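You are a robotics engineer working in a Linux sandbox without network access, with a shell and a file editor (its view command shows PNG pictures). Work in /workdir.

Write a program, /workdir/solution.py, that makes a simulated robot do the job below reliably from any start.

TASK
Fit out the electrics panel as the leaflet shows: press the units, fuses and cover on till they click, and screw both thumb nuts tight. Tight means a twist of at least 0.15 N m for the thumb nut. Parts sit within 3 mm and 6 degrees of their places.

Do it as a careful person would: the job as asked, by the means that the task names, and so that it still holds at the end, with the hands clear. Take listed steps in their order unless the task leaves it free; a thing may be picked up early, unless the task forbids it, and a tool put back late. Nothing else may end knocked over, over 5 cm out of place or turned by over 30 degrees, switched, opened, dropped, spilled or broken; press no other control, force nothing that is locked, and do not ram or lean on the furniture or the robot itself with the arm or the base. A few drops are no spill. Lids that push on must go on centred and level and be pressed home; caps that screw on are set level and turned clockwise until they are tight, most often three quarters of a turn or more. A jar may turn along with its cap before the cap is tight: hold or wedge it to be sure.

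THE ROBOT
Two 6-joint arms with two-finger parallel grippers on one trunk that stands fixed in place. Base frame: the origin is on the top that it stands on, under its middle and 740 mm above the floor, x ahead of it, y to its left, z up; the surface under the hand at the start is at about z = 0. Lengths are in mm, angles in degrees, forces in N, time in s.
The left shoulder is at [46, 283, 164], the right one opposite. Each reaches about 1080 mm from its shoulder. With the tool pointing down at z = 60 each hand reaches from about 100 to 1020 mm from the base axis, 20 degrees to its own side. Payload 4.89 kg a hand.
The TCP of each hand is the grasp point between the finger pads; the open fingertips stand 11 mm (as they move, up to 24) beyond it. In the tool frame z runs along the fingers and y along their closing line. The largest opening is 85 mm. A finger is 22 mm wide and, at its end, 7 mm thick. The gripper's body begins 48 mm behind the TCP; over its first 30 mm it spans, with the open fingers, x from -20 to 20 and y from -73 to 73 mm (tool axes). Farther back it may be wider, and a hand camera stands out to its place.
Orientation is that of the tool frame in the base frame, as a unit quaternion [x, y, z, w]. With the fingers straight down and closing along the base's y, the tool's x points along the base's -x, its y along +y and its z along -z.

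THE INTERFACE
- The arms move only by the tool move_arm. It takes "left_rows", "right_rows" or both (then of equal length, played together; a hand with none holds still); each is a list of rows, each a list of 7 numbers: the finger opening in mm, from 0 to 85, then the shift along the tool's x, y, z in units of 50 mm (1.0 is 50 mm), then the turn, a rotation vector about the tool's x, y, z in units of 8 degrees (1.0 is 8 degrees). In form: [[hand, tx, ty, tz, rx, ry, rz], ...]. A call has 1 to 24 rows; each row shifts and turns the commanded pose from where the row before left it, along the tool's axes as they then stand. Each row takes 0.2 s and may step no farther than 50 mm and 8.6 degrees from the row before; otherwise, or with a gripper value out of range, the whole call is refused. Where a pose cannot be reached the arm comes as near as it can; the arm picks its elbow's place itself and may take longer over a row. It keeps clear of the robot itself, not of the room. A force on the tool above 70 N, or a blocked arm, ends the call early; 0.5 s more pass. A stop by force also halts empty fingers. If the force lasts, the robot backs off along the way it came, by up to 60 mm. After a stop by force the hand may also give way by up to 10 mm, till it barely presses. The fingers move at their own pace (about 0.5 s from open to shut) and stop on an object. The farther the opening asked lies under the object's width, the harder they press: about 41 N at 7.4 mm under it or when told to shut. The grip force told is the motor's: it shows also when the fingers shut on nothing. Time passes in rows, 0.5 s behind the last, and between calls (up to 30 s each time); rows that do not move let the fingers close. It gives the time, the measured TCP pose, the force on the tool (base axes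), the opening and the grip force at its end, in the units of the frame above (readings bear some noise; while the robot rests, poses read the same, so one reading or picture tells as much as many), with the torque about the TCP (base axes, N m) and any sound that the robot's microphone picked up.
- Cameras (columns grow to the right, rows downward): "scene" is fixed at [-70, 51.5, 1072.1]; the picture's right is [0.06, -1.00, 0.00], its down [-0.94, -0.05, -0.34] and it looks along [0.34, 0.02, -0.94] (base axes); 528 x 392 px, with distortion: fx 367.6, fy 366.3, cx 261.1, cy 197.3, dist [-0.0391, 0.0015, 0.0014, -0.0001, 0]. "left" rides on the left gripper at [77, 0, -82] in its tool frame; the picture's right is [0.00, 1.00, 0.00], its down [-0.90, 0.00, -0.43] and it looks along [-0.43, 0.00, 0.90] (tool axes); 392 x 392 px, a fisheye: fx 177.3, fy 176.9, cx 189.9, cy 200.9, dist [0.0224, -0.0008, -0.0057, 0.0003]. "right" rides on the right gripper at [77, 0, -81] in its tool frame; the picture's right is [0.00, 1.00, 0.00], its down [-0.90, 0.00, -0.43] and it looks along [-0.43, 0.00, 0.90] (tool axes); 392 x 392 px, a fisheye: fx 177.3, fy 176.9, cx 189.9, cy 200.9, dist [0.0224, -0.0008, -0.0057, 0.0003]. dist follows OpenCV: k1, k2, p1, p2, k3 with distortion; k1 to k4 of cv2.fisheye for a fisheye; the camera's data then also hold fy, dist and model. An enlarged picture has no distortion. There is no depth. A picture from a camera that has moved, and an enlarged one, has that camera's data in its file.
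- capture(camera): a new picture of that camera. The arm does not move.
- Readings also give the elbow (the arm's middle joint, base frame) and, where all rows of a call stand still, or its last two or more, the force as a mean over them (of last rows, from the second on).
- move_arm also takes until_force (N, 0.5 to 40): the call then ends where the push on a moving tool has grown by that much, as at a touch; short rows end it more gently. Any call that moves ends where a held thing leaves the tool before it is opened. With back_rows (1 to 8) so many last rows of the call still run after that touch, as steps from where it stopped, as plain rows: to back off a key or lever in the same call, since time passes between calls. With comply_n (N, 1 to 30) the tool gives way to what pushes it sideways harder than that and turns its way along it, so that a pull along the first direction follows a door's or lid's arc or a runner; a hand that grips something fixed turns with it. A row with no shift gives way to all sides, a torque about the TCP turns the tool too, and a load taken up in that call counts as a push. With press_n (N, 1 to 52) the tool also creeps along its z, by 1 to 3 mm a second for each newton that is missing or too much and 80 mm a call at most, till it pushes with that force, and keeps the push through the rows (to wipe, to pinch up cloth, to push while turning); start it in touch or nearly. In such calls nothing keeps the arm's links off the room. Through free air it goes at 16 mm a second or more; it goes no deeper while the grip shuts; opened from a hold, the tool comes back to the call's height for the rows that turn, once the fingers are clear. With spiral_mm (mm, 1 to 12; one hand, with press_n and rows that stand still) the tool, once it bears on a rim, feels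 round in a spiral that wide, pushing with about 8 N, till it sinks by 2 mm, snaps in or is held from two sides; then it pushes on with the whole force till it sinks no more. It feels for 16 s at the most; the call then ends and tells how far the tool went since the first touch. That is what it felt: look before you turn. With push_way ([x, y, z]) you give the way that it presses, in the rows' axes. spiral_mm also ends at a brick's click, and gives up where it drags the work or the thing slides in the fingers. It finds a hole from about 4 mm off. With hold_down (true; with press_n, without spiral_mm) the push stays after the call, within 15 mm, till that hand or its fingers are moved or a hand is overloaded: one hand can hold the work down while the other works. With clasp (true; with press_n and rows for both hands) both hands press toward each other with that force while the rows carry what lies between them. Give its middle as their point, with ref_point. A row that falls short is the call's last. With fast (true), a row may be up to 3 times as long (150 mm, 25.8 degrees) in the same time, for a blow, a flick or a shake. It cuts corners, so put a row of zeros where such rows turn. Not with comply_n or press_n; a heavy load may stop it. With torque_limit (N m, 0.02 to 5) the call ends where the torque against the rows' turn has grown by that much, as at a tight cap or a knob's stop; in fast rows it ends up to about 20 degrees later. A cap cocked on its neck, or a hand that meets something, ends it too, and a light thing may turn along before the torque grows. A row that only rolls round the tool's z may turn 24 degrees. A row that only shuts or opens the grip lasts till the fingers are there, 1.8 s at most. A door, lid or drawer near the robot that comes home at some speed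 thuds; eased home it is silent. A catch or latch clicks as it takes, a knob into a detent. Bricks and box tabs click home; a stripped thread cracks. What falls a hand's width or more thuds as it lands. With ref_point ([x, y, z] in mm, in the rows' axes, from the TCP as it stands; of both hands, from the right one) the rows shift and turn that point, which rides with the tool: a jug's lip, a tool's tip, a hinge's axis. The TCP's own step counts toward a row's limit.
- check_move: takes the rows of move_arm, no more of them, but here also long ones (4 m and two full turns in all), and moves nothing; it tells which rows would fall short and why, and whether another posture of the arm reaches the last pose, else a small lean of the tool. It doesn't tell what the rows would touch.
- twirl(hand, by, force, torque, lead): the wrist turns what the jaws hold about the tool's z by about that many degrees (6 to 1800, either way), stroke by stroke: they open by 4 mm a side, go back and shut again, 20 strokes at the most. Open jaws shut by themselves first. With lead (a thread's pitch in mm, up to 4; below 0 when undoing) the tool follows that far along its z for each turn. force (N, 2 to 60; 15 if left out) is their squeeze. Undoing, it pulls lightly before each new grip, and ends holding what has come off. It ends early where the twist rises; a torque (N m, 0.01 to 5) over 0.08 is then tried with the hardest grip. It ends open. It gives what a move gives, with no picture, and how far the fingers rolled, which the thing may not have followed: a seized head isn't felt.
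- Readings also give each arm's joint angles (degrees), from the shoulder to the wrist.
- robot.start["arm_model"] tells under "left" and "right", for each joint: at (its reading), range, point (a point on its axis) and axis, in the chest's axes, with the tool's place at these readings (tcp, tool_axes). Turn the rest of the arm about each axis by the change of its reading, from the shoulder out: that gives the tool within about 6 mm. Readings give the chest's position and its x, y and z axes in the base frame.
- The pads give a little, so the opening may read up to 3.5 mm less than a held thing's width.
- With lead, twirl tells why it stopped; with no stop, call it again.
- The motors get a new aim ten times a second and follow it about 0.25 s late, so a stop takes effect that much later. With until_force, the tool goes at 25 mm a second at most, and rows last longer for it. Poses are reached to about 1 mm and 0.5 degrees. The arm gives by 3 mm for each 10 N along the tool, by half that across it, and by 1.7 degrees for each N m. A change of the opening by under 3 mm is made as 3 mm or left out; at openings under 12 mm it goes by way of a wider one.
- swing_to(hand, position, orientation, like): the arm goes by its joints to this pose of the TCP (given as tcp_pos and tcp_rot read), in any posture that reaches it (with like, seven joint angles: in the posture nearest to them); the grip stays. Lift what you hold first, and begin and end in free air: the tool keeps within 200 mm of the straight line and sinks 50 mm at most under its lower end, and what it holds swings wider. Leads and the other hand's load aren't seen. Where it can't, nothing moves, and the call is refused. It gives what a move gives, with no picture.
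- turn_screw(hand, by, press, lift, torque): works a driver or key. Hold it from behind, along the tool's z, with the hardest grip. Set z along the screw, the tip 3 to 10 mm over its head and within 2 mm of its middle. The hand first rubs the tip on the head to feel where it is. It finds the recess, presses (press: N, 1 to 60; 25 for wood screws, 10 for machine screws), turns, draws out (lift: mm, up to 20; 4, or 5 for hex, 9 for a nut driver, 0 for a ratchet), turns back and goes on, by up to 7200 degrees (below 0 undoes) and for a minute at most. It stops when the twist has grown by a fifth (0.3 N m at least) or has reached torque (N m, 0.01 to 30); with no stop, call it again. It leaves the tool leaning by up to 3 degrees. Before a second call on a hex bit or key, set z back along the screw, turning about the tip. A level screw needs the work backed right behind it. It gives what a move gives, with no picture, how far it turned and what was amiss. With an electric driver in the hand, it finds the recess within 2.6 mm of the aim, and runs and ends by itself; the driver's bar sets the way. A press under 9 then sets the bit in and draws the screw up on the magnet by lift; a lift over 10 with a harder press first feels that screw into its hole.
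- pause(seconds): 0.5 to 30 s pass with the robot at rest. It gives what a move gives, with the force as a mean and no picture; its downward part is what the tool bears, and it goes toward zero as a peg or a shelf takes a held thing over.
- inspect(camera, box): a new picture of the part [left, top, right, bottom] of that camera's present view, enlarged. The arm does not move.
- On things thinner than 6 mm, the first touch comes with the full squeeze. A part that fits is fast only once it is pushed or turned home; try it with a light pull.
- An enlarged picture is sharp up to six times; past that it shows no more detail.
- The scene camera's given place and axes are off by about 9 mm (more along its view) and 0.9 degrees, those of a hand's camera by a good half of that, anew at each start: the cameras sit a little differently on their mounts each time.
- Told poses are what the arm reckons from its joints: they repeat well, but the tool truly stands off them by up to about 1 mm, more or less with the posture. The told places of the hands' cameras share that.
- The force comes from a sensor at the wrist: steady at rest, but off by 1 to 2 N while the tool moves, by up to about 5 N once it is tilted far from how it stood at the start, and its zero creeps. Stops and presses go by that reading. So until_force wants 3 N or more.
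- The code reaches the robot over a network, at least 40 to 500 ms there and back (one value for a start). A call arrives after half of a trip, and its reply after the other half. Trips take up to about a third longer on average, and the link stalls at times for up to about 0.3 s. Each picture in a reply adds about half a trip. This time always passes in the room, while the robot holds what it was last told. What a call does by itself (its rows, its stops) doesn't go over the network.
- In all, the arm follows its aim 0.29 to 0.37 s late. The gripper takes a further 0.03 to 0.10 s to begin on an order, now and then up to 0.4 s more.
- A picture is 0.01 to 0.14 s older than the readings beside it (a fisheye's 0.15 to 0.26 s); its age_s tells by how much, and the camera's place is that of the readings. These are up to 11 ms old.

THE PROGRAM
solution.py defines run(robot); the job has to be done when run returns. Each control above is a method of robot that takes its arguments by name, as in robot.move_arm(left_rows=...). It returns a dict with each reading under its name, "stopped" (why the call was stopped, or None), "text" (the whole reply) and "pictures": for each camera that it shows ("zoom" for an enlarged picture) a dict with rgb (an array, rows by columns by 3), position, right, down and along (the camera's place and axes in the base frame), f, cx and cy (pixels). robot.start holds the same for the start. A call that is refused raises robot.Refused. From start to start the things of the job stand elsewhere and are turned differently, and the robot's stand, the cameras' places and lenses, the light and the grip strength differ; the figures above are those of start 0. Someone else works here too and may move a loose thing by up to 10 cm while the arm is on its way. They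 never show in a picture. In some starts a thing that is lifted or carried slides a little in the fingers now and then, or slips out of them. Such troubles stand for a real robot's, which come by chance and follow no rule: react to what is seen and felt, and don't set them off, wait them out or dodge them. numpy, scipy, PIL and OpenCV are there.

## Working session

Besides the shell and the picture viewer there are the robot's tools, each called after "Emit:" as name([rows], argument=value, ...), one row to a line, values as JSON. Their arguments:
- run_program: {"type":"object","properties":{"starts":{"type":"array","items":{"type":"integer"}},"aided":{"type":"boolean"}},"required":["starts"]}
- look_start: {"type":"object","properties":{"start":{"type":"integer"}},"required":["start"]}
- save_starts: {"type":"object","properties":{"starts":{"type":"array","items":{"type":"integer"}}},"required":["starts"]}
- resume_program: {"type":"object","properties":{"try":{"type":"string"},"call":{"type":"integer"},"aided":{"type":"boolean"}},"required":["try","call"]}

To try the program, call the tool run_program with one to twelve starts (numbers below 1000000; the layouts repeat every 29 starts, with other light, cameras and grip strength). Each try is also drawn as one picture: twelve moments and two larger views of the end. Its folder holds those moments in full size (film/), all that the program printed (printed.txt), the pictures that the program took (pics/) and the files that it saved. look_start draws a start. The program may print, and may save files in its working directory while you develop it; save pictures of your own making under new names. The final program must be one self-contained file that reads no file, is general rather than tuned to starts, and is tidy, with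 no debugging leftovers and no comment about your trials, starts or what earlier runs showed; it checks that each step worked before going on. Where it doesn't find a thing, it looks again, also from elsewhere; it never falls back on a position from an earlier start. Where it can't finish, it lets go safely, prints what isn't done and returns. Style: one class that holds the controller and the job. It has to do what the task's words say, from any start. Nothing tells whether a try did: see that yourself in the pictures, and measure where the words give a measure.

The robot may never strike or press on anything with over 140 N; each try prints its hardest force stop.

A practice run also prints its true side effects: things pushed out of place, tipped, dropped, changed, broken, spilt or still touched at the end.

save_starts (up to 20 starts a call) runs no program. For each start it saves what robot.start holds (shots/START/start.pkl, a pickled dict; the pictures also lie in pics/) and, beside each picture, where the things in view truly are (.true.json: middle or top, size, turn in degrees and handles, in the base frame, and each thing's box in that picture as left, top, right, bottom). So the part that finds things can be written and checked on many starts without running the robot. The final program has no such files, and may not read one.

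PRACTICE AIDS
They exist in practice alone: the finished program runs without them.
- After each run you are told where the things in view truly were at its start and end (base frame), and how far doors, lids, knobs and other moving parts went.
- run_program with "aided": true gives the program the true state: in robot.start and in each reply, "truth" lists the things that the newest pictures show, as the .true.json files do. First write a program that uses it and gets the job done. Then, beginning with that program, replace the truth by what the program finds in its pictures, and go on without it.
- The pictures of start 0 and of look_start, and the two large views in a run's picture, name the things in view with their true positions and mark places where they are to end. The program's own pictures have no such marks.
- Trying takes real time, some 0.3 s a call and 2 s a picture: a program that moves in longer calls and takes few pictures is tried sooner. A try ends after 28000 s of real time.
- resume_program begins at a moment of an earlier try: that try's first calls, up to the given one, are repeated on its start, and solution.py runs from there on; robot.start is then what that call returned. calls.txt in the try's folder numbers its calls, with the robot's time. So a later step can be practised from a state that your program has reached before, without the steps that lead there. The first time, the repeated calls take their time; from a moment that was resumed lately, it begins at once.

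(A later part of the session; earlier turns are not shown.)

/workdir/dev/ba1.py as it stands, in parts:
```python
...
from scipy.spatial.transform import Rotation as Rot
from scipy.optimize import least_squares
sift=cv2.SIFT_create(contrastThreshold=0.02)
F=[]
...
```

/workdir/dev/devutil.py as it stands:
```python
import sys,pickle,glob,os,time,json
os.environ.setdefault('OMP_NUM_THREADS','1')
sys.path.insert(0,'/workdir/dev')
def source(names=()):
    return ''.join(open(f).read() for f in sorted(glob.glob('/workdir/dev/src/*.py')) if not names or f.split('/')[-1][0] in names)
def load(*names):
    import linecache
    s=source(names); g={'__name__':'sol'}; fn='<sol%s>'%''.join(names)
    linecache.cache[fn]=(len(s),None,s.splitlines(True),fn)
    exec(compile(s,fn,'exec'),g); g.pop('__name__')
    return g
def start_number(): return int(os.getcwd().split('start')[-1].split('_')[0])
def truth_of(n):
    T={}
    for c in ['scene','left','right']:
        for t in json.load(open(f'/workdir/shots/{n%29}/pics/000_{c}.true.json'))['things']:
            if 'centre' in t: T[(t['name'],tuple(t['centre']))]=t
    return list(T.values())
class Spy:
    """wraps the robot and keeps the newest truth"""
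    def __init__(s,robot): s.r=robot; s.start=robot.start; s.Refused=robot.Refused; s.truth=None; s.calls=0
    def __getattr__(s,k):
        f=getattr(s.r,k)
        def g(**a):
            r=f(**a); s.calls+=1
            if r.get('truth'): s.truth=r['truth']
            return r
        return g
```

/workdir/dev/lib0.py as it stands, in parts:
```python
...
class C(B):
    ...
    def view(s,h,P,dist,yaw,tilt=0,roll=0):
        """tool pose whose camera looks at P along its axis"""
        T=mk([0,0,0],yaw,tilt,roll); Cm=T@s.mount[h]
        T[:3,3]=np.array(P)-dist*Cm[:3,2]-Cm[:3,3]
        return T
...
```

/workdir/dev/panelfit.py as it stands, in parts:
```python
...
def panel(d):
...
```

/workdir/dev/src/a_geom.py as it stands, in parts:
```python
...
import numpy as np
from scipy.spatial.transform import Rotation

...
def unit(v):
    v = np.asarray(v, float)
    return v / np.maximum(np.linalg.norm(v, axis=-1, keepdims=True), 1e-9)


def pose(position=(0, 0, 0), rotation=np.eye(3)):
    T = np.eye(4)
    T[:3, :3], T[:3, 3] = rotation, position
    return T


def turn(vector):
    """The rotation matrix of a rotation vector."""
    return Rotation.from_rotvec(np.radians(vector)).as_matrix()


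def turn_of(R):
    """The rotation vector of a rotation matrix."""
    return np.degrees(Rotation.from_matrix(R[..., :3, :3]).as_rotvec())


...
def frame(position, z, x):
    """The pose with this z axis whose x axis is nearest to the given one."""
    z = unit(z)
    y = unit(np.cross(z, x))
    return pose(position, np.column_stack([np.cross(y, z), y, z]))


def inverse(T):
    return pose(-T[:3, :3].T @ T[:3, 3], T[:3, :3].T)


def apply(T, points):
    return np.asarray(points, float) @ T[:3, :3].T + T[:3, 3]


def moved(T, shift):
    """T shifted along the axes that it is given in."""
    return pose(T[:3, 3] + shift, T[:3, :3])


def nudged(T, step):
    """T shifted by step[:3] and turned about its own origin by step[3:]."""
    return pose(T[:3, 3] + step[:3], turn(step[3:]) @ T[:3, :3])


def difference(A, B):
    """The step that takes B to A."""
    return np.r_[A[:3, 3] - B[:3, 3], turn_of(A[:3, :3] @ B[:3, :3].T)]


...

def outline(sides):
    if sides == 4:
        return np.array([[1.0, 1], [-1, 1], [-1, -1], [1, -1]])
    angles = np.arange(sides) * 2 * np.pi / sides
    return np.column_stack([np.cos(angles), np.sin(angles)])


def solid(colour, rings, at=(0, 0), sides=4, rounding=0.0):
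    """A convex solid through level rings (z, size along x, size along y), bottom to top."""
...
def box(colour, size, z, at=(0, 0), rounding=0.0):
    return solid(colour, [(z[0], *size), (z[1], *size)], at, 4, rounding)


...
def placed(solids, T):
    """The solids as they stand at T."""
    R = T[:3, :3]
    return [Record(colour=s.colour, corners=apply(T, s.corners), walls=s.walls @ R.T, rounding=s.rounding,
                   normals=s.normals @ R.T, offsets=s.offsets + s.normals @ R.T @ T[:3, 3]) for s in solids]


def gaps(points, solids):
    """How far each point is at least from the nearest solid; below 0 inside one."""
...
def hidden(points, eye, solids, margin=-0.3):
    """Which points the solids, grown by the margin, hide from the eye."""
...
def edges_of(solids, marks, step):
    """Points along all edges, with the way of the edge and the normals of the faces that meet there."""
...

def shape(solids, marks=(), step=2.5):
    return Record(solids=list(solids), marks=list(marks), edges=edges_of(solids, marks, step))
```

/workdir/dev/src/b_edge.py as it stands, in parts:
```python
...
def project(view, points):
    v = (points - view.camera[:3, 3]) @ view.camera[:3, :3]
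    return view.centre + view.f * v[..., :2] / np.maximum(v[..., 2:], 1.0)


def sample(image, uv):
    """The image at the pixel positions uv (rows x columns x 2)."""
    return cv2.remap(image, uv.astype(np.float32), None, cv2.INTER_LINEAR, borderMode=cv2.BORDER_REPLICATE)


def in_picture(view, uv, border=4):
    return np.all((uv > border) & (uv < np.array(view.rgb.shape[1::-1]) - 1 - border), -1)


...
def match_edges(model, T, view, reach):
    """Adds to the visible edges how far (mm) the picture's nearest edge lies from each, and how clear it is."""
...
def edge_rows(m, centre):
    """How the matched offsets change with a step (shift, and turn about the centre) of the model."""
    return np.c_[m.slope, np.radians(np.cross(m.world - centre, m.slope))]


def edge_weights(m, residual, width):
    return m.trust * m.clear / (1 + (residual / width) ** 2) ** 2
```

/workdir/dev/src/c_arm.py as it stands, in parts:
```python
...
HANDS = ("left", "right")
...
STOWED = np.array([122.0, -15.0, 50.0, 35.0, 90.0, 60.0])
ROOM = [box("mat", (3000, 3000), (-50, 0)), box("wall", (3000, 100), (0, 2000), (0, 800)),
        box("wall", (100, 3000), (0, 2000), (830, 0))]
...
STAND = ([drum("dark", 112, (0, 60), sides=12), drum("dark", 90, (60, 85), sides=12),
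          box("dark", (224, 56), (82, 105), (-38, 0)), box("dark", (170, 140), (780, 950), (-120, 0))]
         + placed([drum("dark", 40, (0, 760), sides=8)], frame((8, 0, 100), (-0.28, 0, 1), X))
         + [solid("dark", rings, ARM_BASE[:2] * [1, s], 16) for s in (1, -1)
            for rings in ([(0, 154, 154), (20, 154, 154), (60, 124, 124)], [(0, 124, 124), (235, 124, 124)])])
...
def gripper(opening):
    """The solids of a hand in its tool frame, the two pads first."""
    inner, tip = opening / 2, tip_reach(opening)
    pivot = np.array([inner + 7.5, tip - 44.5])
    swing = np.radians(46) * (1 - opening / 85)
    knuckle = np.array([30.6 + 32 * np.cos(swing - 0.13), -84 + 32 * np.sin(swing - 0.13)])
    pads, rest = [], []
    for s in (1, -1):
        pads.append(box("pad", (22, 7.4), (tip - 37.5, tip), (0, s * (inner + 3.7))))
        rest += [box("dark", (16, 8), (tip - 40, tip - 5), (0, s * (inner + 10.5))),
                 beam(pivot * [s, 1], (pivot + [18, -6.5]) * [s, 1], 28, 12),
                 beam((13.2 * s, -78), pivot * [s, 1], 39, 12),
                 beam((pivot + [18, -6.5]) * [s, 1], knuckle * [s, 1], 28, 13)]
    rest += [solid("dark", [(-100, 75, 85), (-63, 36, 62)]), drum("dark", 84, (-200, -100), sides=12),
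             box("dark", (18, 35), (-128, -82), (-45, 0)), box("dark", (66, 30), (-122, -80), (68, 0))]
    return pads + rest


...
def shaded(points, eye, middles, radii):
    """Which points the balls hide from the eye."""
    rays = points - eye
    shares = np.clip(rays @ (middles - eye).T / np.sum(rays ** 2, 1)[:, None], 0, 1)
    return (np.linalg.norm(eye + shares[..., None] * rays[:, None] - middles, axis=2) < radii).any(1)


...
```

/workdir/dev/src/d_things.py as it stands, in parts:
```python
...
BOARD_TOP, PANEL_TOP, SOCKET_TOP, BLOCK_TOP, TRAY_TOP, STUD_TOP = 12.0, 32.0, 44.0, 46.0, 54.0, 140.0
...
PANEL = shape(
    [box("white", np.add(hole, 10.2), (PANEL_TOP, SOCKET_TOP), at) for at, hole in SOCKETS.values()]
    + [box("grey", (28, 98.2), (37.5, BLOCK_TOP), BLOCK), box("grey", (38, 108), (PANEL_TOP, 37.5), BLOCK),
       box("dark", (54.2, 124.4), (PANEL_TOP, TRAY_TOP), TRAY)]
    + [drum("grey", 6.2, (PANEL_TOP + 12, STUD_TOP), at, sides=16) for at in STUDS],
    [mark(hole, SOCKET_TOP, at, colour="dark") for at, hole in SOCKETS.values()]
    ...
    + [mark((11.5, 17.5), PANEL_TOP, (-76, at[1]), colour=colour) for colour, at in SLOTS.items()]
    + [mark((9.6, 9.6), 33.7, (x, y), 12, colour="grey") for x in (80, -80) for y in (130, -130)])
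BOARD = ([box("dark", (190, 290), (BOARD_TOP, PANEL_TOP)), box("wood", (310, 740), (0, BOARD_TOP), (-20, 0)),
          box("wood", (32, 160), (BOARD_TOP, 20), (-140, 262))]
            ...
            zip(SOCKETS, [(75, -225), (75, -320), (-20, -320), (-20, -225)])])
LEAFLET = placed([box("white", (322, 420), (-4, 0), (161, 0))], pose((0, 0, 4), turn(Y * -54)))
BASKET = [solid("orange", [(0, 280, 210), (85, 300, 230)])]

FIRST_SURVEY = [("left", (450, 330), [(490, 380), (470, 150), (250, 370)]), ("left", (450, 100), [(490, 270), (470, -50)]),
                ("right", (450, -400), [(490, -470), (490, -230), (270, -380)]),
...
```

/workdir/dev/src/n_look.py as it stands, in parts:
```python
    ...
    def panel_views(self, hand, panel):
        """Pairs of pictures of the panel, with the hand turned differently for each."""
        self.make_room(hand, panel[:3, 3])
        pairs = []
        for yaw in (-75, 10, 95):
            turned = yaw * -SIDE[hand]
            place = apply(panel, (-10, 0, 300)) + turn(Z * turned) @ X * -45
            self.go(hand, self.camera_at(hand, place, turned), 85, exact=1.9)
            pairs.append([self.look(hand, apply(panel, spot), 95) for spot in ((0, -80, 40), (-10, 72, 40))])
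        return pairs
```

```bash
cd /workdir; python3 - <<'E'
s=open('dev/src/a_geom.py').read()
a=s.index('def shape(')
s=s[:a]+'''def skin_of(solids, marks, step):
    """Patches all over the outside, with their areas and colours and the directions that each can be seen from."""
    rows = []
    for s in solids:
        ends = [np.broadcast_to(ring.mean(0), ring.shape) for ring in s.corners[[0, -1]]]
        rings, sides = np.array([ends[0], *s.corners, ends[1]]), s.corners.shape[1]
        faces = [np.tile(s.normals[-2], (sides, 1)), *s.walls, np.tile(s.normals[-1], (sides, 1))]
        for r, k in itertools.product(range(len(faces)), range(sides)):
            a, b, c, d = rings[r, k - 1], rings[r, k], rings[r + 1, k - 1], rings[r + 1, k]
            up = int(np.linalg.norm(c + d - a - b) / 2 / step) + 1
            for share in (np.arange(up) + 0.5) / up:
                left, right = a + (c - a) * share, b + (d - b) * share
                across = int(np.linalg.norm(right - left) / step) + 1
                area = np.linalg.norm(np.cross(right - left, c + d - a - b)) / (2 * up * across)
                rows += [(left + (right - left) * (i + 0.5) / across + s.rounding * faces[r][k - 1], faces[r][k - 1],
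                          area * (1 + s.rounding / 10), COLOURS.index(s.colour)) for i in range(across)]
    points, normals, areas, colours = (np.array(column) for column in zip(*rows))
    for m in marks:
        inside = np.all(np.abs(points - m.corners.mean(0)) < np.ptp(m.corners, axis=0) / 2 + 0.1 * Z, axis=1)
        colours[inside] = COLOURS.index(m.colour)
    outside = gaps(points + 0.2 * normals, solids) > 0.1
    points, normals, areas, colours = points[outside], normals[outside], areas[outside], colours[outside]
    seen = [~hidden(points + 0.2 * normals, 1000 * way, solids, 0.0) for way in DIRECTIONS]
    return Record(points=points.astype(np.float32), facing=(normals * areas[:, None]).astype(np.float32),
                  colours=colours, seen=np.array(seen, np.float32))


def shape(solids, marks=(), step=2.5, patch=None, centred=False):
    """Solids and marks with their edges and, given a patch size, their skin. A centred one is lowered by half its height."""
    if centred:
        lowering = pose(-Z * max(s.corners[..., 2].max() + s.rounding for s in solids) / 2)
        solids = placed(solids, lowering)
        marks = [Record(**{**vars(m), "corners": apply(lowering, m.corners)}) for m in marks]
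    edges = edges_of(solids, marks, step)
    hull = np.vstack([s.corners.reshape(-1, 3) + s.rounding * way for s in solids for way in (*np.eye(3), *-np.eye(3))])
    return Record(solids=list(solids), edges=edges, skin=patch and skin_of(solids, marks, patch),
                  hull=np.unique(hull.round(2), axis=0), size=np.ptp(hull, axis=0))
'''
s=s.replace('''def outline(sides):''','''COLOURS = ("dark", "light", "blue", "red", "orange", "yellow", "green", "mat", "wood")
DIRECTIONS = np.array([[np.sqrt(1 - z * z) * np.cos(2.4 * i), np.sqrt(1 - z * z) * np.sin(2.4 * i), z]
                       for i, z in enumerate(np.linspace(-0.99, 0.99, 100))])


def outline(sides):''')
open('dev/src/a_geom.py','w').write(s)
s=open('dev/src/d_things.py').read()
s=s.replace('"white"','"light"').replace('"grey"','"light"')
s=s.replace('''for y in (130, -130)])
''','''for y in (130, -130)], patch=4)
''')
a=s.index('LEAFLET = '); b=s.index('FIRST_SURVEY')
s=s[:a]+'''PLATE = shape([box("dark", (178, 278), (PANEL_TOP - 1, PANEL_TOP))], patch=14)
LEAFLET = shape(placed([box("light", (322, 420), (-4, 0), (161, 0))], pose((0, 0, 4), turn(Y * -54))), patch=16)
BASKET = shape([solid("orange", [(0, 280, 210), (85, 300, 230)]), box("blue", (190, 150), (0, 120))], patch=16)


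'''+s[b:]
open('dev/src/d_things.py','w').write(s)
s=open('dev/src/c_arm.py').read()
s=s.replace('box("pad"','box("light"').replace('box("wall"','box("light"')
open('dev/src/c_arm.py','w').write(s)
E
cat >> dev/src/b_edge.py <<'E'


def fit_edges(model, T, views, reaches, play=0.4, stiffness=(0.01,) * 6):
    """Moves the model from T onto the edges in the views. Each view may be off by about the play (mm).

    The stiffness holds it near T, for shifts along and turns about its own axes.
    Returns the pose and the share of its outline that the views bear out.
    """
    start, shifts = T, np.zeros((len(views), 3))
    axes = np.kron(np.eye(2), T[:3, :3])
    hold = np.diag(np.r_[np.zeros(6), np.full(shifts.size, 1 / play ** 2)])
    hold[:6, :6] = axes @ np.diag(stiffness) @ axes.T
    for reach in reaches:
        matches = [match_edges(model, moved(T, shift), view, reach) for view, shift in zip(views, shifts)]
        m = Record(**{key: np.concatenate([vars(one)[key] for one in matches])
                      for key in ("offset", "clear", "trust", "rim")})
        rows = np.vstack([np.c_[edge_rows(one, T[:3, 3]), np.kron(which, one.slope)]
                          for one, which in zip(matches, np.eye(len(views)))])
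        strain, step = np.r_[difference(T, start), shifts.ravel()], np.zeros(len(hold))
        for width in (reach / 1.5, reach / 2.5, reach / 3.5):
            weighted = rows.T * edge_weights(m, m.offset - rows @ step, width) * 3 / reach ** 2
            step = np.linalg.solve(weighted @ rows + hold, weighted @ m.offset - hold @ strain)
        T, shifts = nudged(T, step[:6]), shifts + step[6:].reshape(-1, 3)
    borne = m.clear / (1 + ((m.offset - rows @ step) / (0.4 * reach)) ** 2)
    return T, np.sum(borne * m.trust) / (np.sum(m.trust) + 3)
E
cat > dev/src/e_regions.py <<'E'


# ----------------------------------------------------------------------------
# Finding shapes by their colours. A sight is a view whose pixels tell, for each
# colour, how much they speak for (+1) or against (-1) a surface of that colour.
# ----------------------------------------------------------------------------

CHROMA = np.array([(0, 0), (0, 0), (-0.4, 0.5), (0.8, -0.05), (0.5, -0.55), (0.08, -0.8), (-0.6, -0.48),
                   (-0.21, -0.15), (0.18, -0.26)])
GROUND = [COLOURS.index("mat"), COLOURS.index("wood")]


def chroma(rgb):
    """Two numbers for the colour, whatever the brightness, and one for the brightness."""
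    logs = np.log(rgb.astype(np.float32) + 12)
    return logs @ np.float32([[1, 0, 1 / 3], [-1, -1, 1 / 3], [0, 1, 1 / 3]])


def colour_cast(views):
    """How the colours of the mat and the board differ in these pictures from those under white light."""
    pixels = np.vstack([chroma(view.rgb[::6, ::6]).reshape(-1, 3)[:, :2] for view in views])
    cast = np.zeros(2)
    for width in (0.12, 0.09, 0.07, 0.06, 0.06):
        misses = pixels[:, None] - CHROMA[GROUND] - cast
        weights = np.exp(-np.sum(misses ** 2, 2) / (2 * width ** 2))
        cast += np.einsum("ij,ijk->k", weights, misses) / weights.sum()
    return cast


def colour_shares(view, cast):
    c = chroma(cv2.GaussianBlur(view.rgb, (0, 0), 0.8))
    spread = np.array([0.07, 0.07, 0.2, 0.2, 0.13, 0.2, 0.14, 0.07, 0.08])
    merit = -np.sum((c[..., None, :2] - cast - CHROMA) ** 2, -1) / (2 * spread ** 2) - 2 * np.log(spread)
    merit[..., 0] -= (c[..., 2] - 4.75) * 5
    merit[..., 1] += (c[..., 2] - 4.75) * 5
    merit[..., :2] -= np.abs(c[..., 2:] - 4.75) * 5
    shares = np.exp(merit - merit.max(-1, keepdims=True))
    return np.float32(shares / shares.sum(-1, keepdims=True))


def evidence(view, cast):
    if "evidence" not in view.tones:
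        shares = colour_shares(view, cast)
        ground = shares[..., GROUND].sum(-1, keepdims=True)
        odds = np.log((shares + 0.02) / (ground + 0.3 * (1 - ground - shares).clip(0) + 0.02))
        view.tones["evidence"] = np.ascontiguousarray((odds / 3).clip(-1, 1).transpose(2, 0, 1)[:GROUND[0]])
    return view.tones["evidence"]


def sight(view, cast, point, radius, blur, solids, size=96):
    """The evidence round the point, blurred by so many mm. What the robot or the solids hide counts for nothing,
    nor does their colour where they lie behind."""
    eye = view.camera[:3, 3]
    distance = np.linalg.norm(point - eye)
    camera = frame(eye, point - eye, view.camera[:3, 0])
    grid = np.stack(np.meshgrid(*[np.linspace(-radius, radius, size)] * 2), -1)
    plane = point + grid @ camera[:3, :2].T
    uv = project(view, plane)
    some = plane[1::3, 1::3].reshape(-1, 3)
    blind = hidden(some, eye, view.screens, 2.0) | shaded(some, eye, *view.arms)
    known = np.ones((GROUND[0], len(some)), bool)
    for s in solids:
        if gaps(eye + np.linspace(0, 1.8, 25)[:, None] * (point - eye), [s]).min() < 1.5 * radius + 20:
            front = hidden(some, eye, [s], 1.0)
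            blind |= front
            if COLOURS.index(s.colour) < len(known):
                known[COLOURS.index(s.colour)] &= ~hidden(eye + 1.8 * (some - eye), eye, [s], 1.0)

    def full(mask):
        return mask.reshape(size // 3, -1).repeat(3, 0).repeat(3, 1)

    shown = in_picture(view, uv, 1) & ~full(blind)
    shown[[0, -1]] = shown[:, [0, -1]] = False
    maps = [sample(plain, uv) * shown for plain in evidence(view, cast)]
    maps = [np.dstack([np.where(full(sure), one, np.minimum(one, 0)), shown & full(sure)]) for one, sure in zip(maps, known)]
    maps = [cv2.GaussianBlur(np.float32(one), (0, 0), blur * size / (2 * radius)) for one in maps]
    return Record(f=distance * (size - 1) / (2 * radius), size=size, camera=camera, distance=distance,
                  maps=np.vstack(maps), shown=shown[size // 3:-size // 3, size // 3:-size // 3].mean())


def coverage(skin, poses, sights):
    """For each pose: the evidence summed over the shape as the sights show it, and the area that they show."""
    total = np.zeros((len(poses), 2))
    for s in sights:
        A = np.float32(inverse(s.camera) @ poses)
        v = A[:, :3, :3] @ skin.points.T + A[:, :3, 3:]
        toward = unit(-np.einsum("mij,mi->mj", A[:, :3, :3], v.mean(2))).astype(np.float32)
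        near = 1 / np.maximum(v[:, 2], 1)
        areas = np.maximum(toward @ skin.facing.T, 0) * skin.seen[(toward @ DIRECTIONS.T).argmax(1)] * near ** 2
        u, w = ((v[:, i] * near * np.float32(s.f) + np.float32(s.size - 1) / 2).clip(0, s.size - 1) for i in (0, 1))
        found = cv2.remap(s.maps, u, w + np.float32(skin.colours * s.size), cv2.INTER_LINEAR)
        total += (areas[:, None] @ found)[:, 0] * s.distance ** 2
    return total.T


def jittered(poses, spread, random):
    steps = random.normal(size=(len(poses), 6)) * spread * random.uniform(0.2, 1.2, (len(poses), 1))
    result = poses.copy()
    result[:, :3, :3] = turn(steps[:, 3:]) @ poses[:, :3, :3]
    result[:, :3, 3] += steps[:, :3]
    return result


def climb(merit, poses, spread, counts, random, tries=6):
    """Improves ever fewer of the best poses by ever smaller random steps. Returns them, the best first."""
    merits = merit(poses)
    for count, scale in zip(counts, np.geomspace(1, 0.25, len(counts))):
        best = np.argsort(-merits)[:count]
        poses, merits = poses[best], merits[best]
        trials = jittered(poses.repeat(tries, 0), np.multiply(spread, scale), random)
        gains = merit(trials).reshape(-1, tries)
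        better = gains.max(1) > merits
        poses[better] = trials.reshape(-1, tries, 4, 4)[better, gains.argmax(1)[better]]
        merits = np.maximum(merits, gains.max(1))
    return poses[np.argsort(-merits)], -np.sort(-merits)
E
cat >> dev/src/n_look.py <<'E'

    def sights(self, views, point, radius, blur, solids=(), size=96):
        """The sights of the point in those views that show it."""
        views = [view for view in views if in_picture(view, project(view, point), -radius * view.f / 900)]
        sights = [sight(view, self.cast[view.hand], point, radius, blur, solids, size) for view in views]
        return [s for s in sights if s.shown > 0.15]

    def find_fixture(self, model, views, middle, spread, solids):
        """Where a big thing that stands level is, within the spread (x, y, yaw) of the middle."""
        point = middle + model.hull.mean(0)
        sights = self.sights(views, point, max(spread) + max(model.size) / 2 + 30, 5, solids, 144)
        poses = np.array([pose(middle + [x, y, 0], turn(Z * yaw))
                          for x, y, yaw in self.random.uniform(-1, 1, (500, 3)) * spread])
        poses, _ = climb(lambda some: coverage(model.skin, some, sights)[0], poses, (18, 18, 0, 0, 0, 5),
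                         (20, 12, 8, 6, 4, 4, 3, 3), self.random)
        gain, area = coverage(model.skin, poses[:1], sights)
        return poses[0], gain[0] / (area[0] + 1000)

    def calibrate(self, hand, panel, pairs):
        """Finds from the pairs of views how the hand's camera truly sits, and the panel as this arm reckons it."""
        seen = []
        for views in pairs:
            sights = [s for view, spot in zip(views, PANEL_SPOTS)
                      for s in self.sights([view], apply(panel, spot), 105, 1.5, size=144)]
            poses = jittered(panel[None].repeat(300, 0), (8, 8, 8, 0.2, 0.2, 1.5), self.random)
            poses, _ = climb(lambda some: coverage(PANEL.skin, some, sights)[0], poses, (2.5, 2.5, 4, 0.3, 0.3, 0.8),
                             (12, 8, 6, 4, 4, 3, 3, 3), self.random)
            T, borne = fit_edges(PANEL, poses[0], views, (2.5, 2, 1.5, 1, 1, 0.8), play=0.05, stiffness=(1e-3,) * 6)
            if borne > 0.4:
                seen.append((views[0].tool, inverse(views[0].camera) @ T))
        if len(seen) < 3:
            raise RuntimeError(f"the {hand} camera did not make out the panel")

        def unpack(x):
            return nudged(self.told_mount[hand], x[:6]), pose((x[6], x[7], 0), turn(Z * x[8]))

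        def misses(x):
            mount, T = unpack(x)
            return np.r_[np.concatenate([difference(tool @ mount @ there, T) / ([0.5] * 3 + [0.12] * 3)
                                         for tool, there in seen]), x[:6] / ([8] * 3 + [0.7] * 3)]

        result = least_squares(misses, np.r_[np.zeros(6), panel[:2, 3], turn_of(panel)[2]])
        self.mount[hand], self.panel[hand] = unpack(result.x)
        self.debug = result
E
python3 - <<'E'
s=open('/workdir/dev/src/n_look.py').read()
s=s.replace("for spot in ((0, -80, 40), (-10, 72, 40))])","for spot in PANEL_SPOTS])")
open('/workdir/dev/src/n_look.py','w').write(s)
s=open('/workdir/dev/src/d_things.py').read()
s=s.replace("FIRST_SURVEY =","PANEL_SPOTS = [(0, -80, 40), (-10, 72, 40)]\nFIRST_SURVEY =")
open('/workdir/dev/src/d_things.py','w').write(s)
s=open('/workdir/dev/src/a_geom.py').read()
s=s.replace("from scipy.spatial","from scipy.optimize import least_squares\nfrom scipy.spatial")
open('/workdir/dev/src/a_geom.py','w').write(s)
E
cat >> dev/devutil.py <<'E'
def offline(g,n):
    import numpy as np
    D=pickle.load(open(f'/workdir/data/{n}.pkl','rb')); j=g['PanelFitter'].__new__(g['PanelFitter'])
    j.random=np.random.default_rng(0); j.told_mount=D['told']; j.mount=dict(D['told']); j.panel={}; j.parts={}; j.fixtures={'room':g['ROOM']+g['STAND']}
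    j.cast={h:g['colour_cast']([v for v in D['survey'] if v.hand==h]) for h in g['HANDS']}
    D['all']=D['survey']+[v for h in D['cal'] for p in D['cal'][h] for v in p]+[v for t,V in D['close'] for v in V]
    f=f'/workdir/data/cal{n}.pk'
    if os.path.exists(f) and g.get('CAL',True):
        j.mount,j.panel=pickle.load(open(f,'rb'))
        for v in D['all']: v.camera=v.tool@j.mount[v.hand]
    return D,j
def starts(): return sorted(int(os.path.basename(f)[:-4]) for f in glob.glob('/workdir/data/*.pkl'))
def draw(g,items,v,k=2):
    import cv2,numpy as np
    im=cv2.resize(v.rgb,None,fx=k,fy=k,interpolation=cv2.INTER_CUBIC)
    for model,T in items:
        for p in g['visible_edges'](model,T,v).uv: cv2.circle(im,tuple(np.round(((p+.5)*k-.5)*16).astype(int)),10*k,(255,0,255),-1,cv2.LINE_AA,4)
    return im
E
cat > dev/t_cal.py <<'E'
from devutil import *
t0=time.time(); G=load(); globals().update(G); G['CAL']=False; print('load',time.time()-t0)
np.set_printoptions(suppress=True,precision=2,linewidth=200)
for n in map(int,sys.argv[1:]) if len(sys.argv)>1 else starts():
    D,j=offline(G,n); t0=time.time()
    tr=[t for t in D['truth'] if t['name']=='electrics panel'][0]['centre']
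    P,q=j.find_fixture(PLATE,D['survey'],np.array([340,-20,0.]),(110,220,20),STAND); t1=time.time()
    o=f'{n} {P[:2,3]-tr[:2]} {turn_of(P)[2]:.1f} q{q:.2f} {t1-t0:.1f}s'
    for h in HANDS:
        try:
            j.calibrate(h,P,D['cal'][h]); r=j.debug; o+=f' | {r.x[:6]} {r.x[6:]-np.r_[tr[:2],0]} {np.abs(r.fun[:-6]).max():.1f}'
        except RuntimeError as e: o+=str(e)
    print(o,round(time.time()-t1,1),flush=True); pickle.dump((j.mount,j.panel),open(f'/workdir/data/cal{n}.pk','wb'))
E
cd dev; (python3 t_cal.py 0 1 2 3 4 5 6 > /tmp/a.txt 2>&1 & python3 t_cal.py 7 9 10 12 14 16 21 > /tmp/b.txt 2>&1; wait); cat /tmp/a.txt /tmp/b.txt
```

```text
load 1.696378469467163
0 [ 3.4  -0.22] -1.2 q0.25 1.6s | [ 3.38 -4.77 -7.19  0.12  0.14  0.03] [ 1.3   0.24 -0.02] 1.1 | [  1.23   1.08 -10.85   0.02  -0.46   0.02] [ 1.22 -1.58 -0.46] 2.0 3.3
1 [5.48 3.46] -1.9 q0.23 1.6s | [ 5.06 -4.06 -3.11 -0.45  0.15  0.04] [ 0.11 -0.67  0.47] 1.4 | [-5.36 -3.4  -5.42  0.48  0.63  0.04] [-0.06 -1.11  0.07] 1.4 3.3
2 [7.13 3.6 ] -0.1 q0.36 1.6s | [ 5.62 -2.65  2.95  0.23  0.1  -0.  ] [ 0.33 -0.23  0.37] 2.3 | [ 4.61 -4.57 -4.54  0.17 -0.05  0.04] [ 0.64 -1.06  0.16] 1.1 3.3
3 [-7.19  7.38] -0.4 q0.43 1.7s | [-3.41  1.3   4.02  0.03 -0.19 -0.01] [ 0.39  0.57 -0.39] 0.6 | [-7.16 -1.2  12.57 -0.09 -0.26  0.  ] [ 0.63  0.58 -0.45] 1.5 3.3
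4 [-4.93  9.91] -2.8 q0.43 1.6s | [  4.38   0.01 -10.12   0.16  -0.21   0.01] [-0.77  0.32 -0.02] 0.3 | [-6.33 -4.28 11.75  0.31 -0.02  0.01] [-1.07  1.28  0.25] 0.9 3.2
5 [-6.13 -1.6 ] -1.1 q0.42 1.8s | [-7.14 -1.15  9.09 -0.4   0.01  0.01] [-0.1  -0.5   0.21] 0.9 | [-3.48 -4.35  0.82 -0.15 -0.28  0.05] [-0.22 -1.19  0.07] 1.8 3.5
6 [-3.68 -0.27] -2.0 q0.40 1.6s | [ 3.17  1.47  0.54 -0.23  0.05 -0.02] [ 0.59 -0.82 -0.29] 1.1 | [-6.9   2.41 10.74  0.32  0.18 -0.03] [ 0.45 -1.19  0.34] 0.9 3.1
load 1.6323821544647217
7 [2.6  0.78] -1.1 q0.33 1.5s | [ 1.39 -2.57 -7.63  0.24 -0.36  0.  ] [-0.41  0.88  0.25] 0.7 | [-0.79  0.52  1.38 -0.14  0.32  0.01] [0.63 0.93 0.03] 0.8 3.2
9 [1.75 3.17] -1.9 q0.25 1.5s | [ 2.95 -1.45 -4.99  0.1  -0.14  0.01] [ 0.28 -0.53  0.33] 1.0 | [-0.9   1.24  0.96  0.51  0.   -0.04] [ 0.55 -1.21 -0.3 ] 1.4 3.0
10 [ 0.83 -4.26] 0.4 q0.11 1.5s | [-1.42  1.84 -0.87  0.14 -0.15 -0.02] [ 0.82  0.07 -0.24] 0.7 | [-2.91  4.59 -2.67  0.08  0.66 -0.  ] [ 1.03 -0.82 -0.39] 1.6 3.0
12 [ 8.63 -4.07] -3.0 q0.31 1.5s | [ 9.77  2.51 -7.52  0.21  0.44 -0.02] [-0.33  0.89 -0.09] 0.7 | [ 2.04  3.18 -7.34 -0.2  -0.41  0.01] [0.07 0.41 0.04] 1.1 3.4
14 [-3.85 -2.33] -1.6 q0.34 1.7s | [-0.66 -2.54  3.47 -0.71 -0.43  0.01] [-0.4  -0.42  0.12] 0.9 | [-1.78 -3.23 -2.96 -0.14 -0.09  0.01] [ 0.54  0.38 -0.15] 0.6 3.6
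16 [2.96 7.04] -0.6 q0.55 1.6s | [ 3.01 -3.18 -4.83 -0.11  0.43  0.01] [ 0.81  0.99 -0.05] 0.7 | [ 2.71 -3.61  2.81  0.33 -0.41  0.03] [ 1.37  0.92 -0.16] 1.2 3.4
21 [-1.95  0.16] 0.7 q0.41 1.8s | [-1.09 -2.76  6.06  0.52 -0.16  0.  ] [-0.92 -0.69  0.02] 1.1 | [ 0.23  3.37 -8.84 -0.03 -0.47  0.01] [-0.72 -0.73  0.1 ] 1.6 3.5
```

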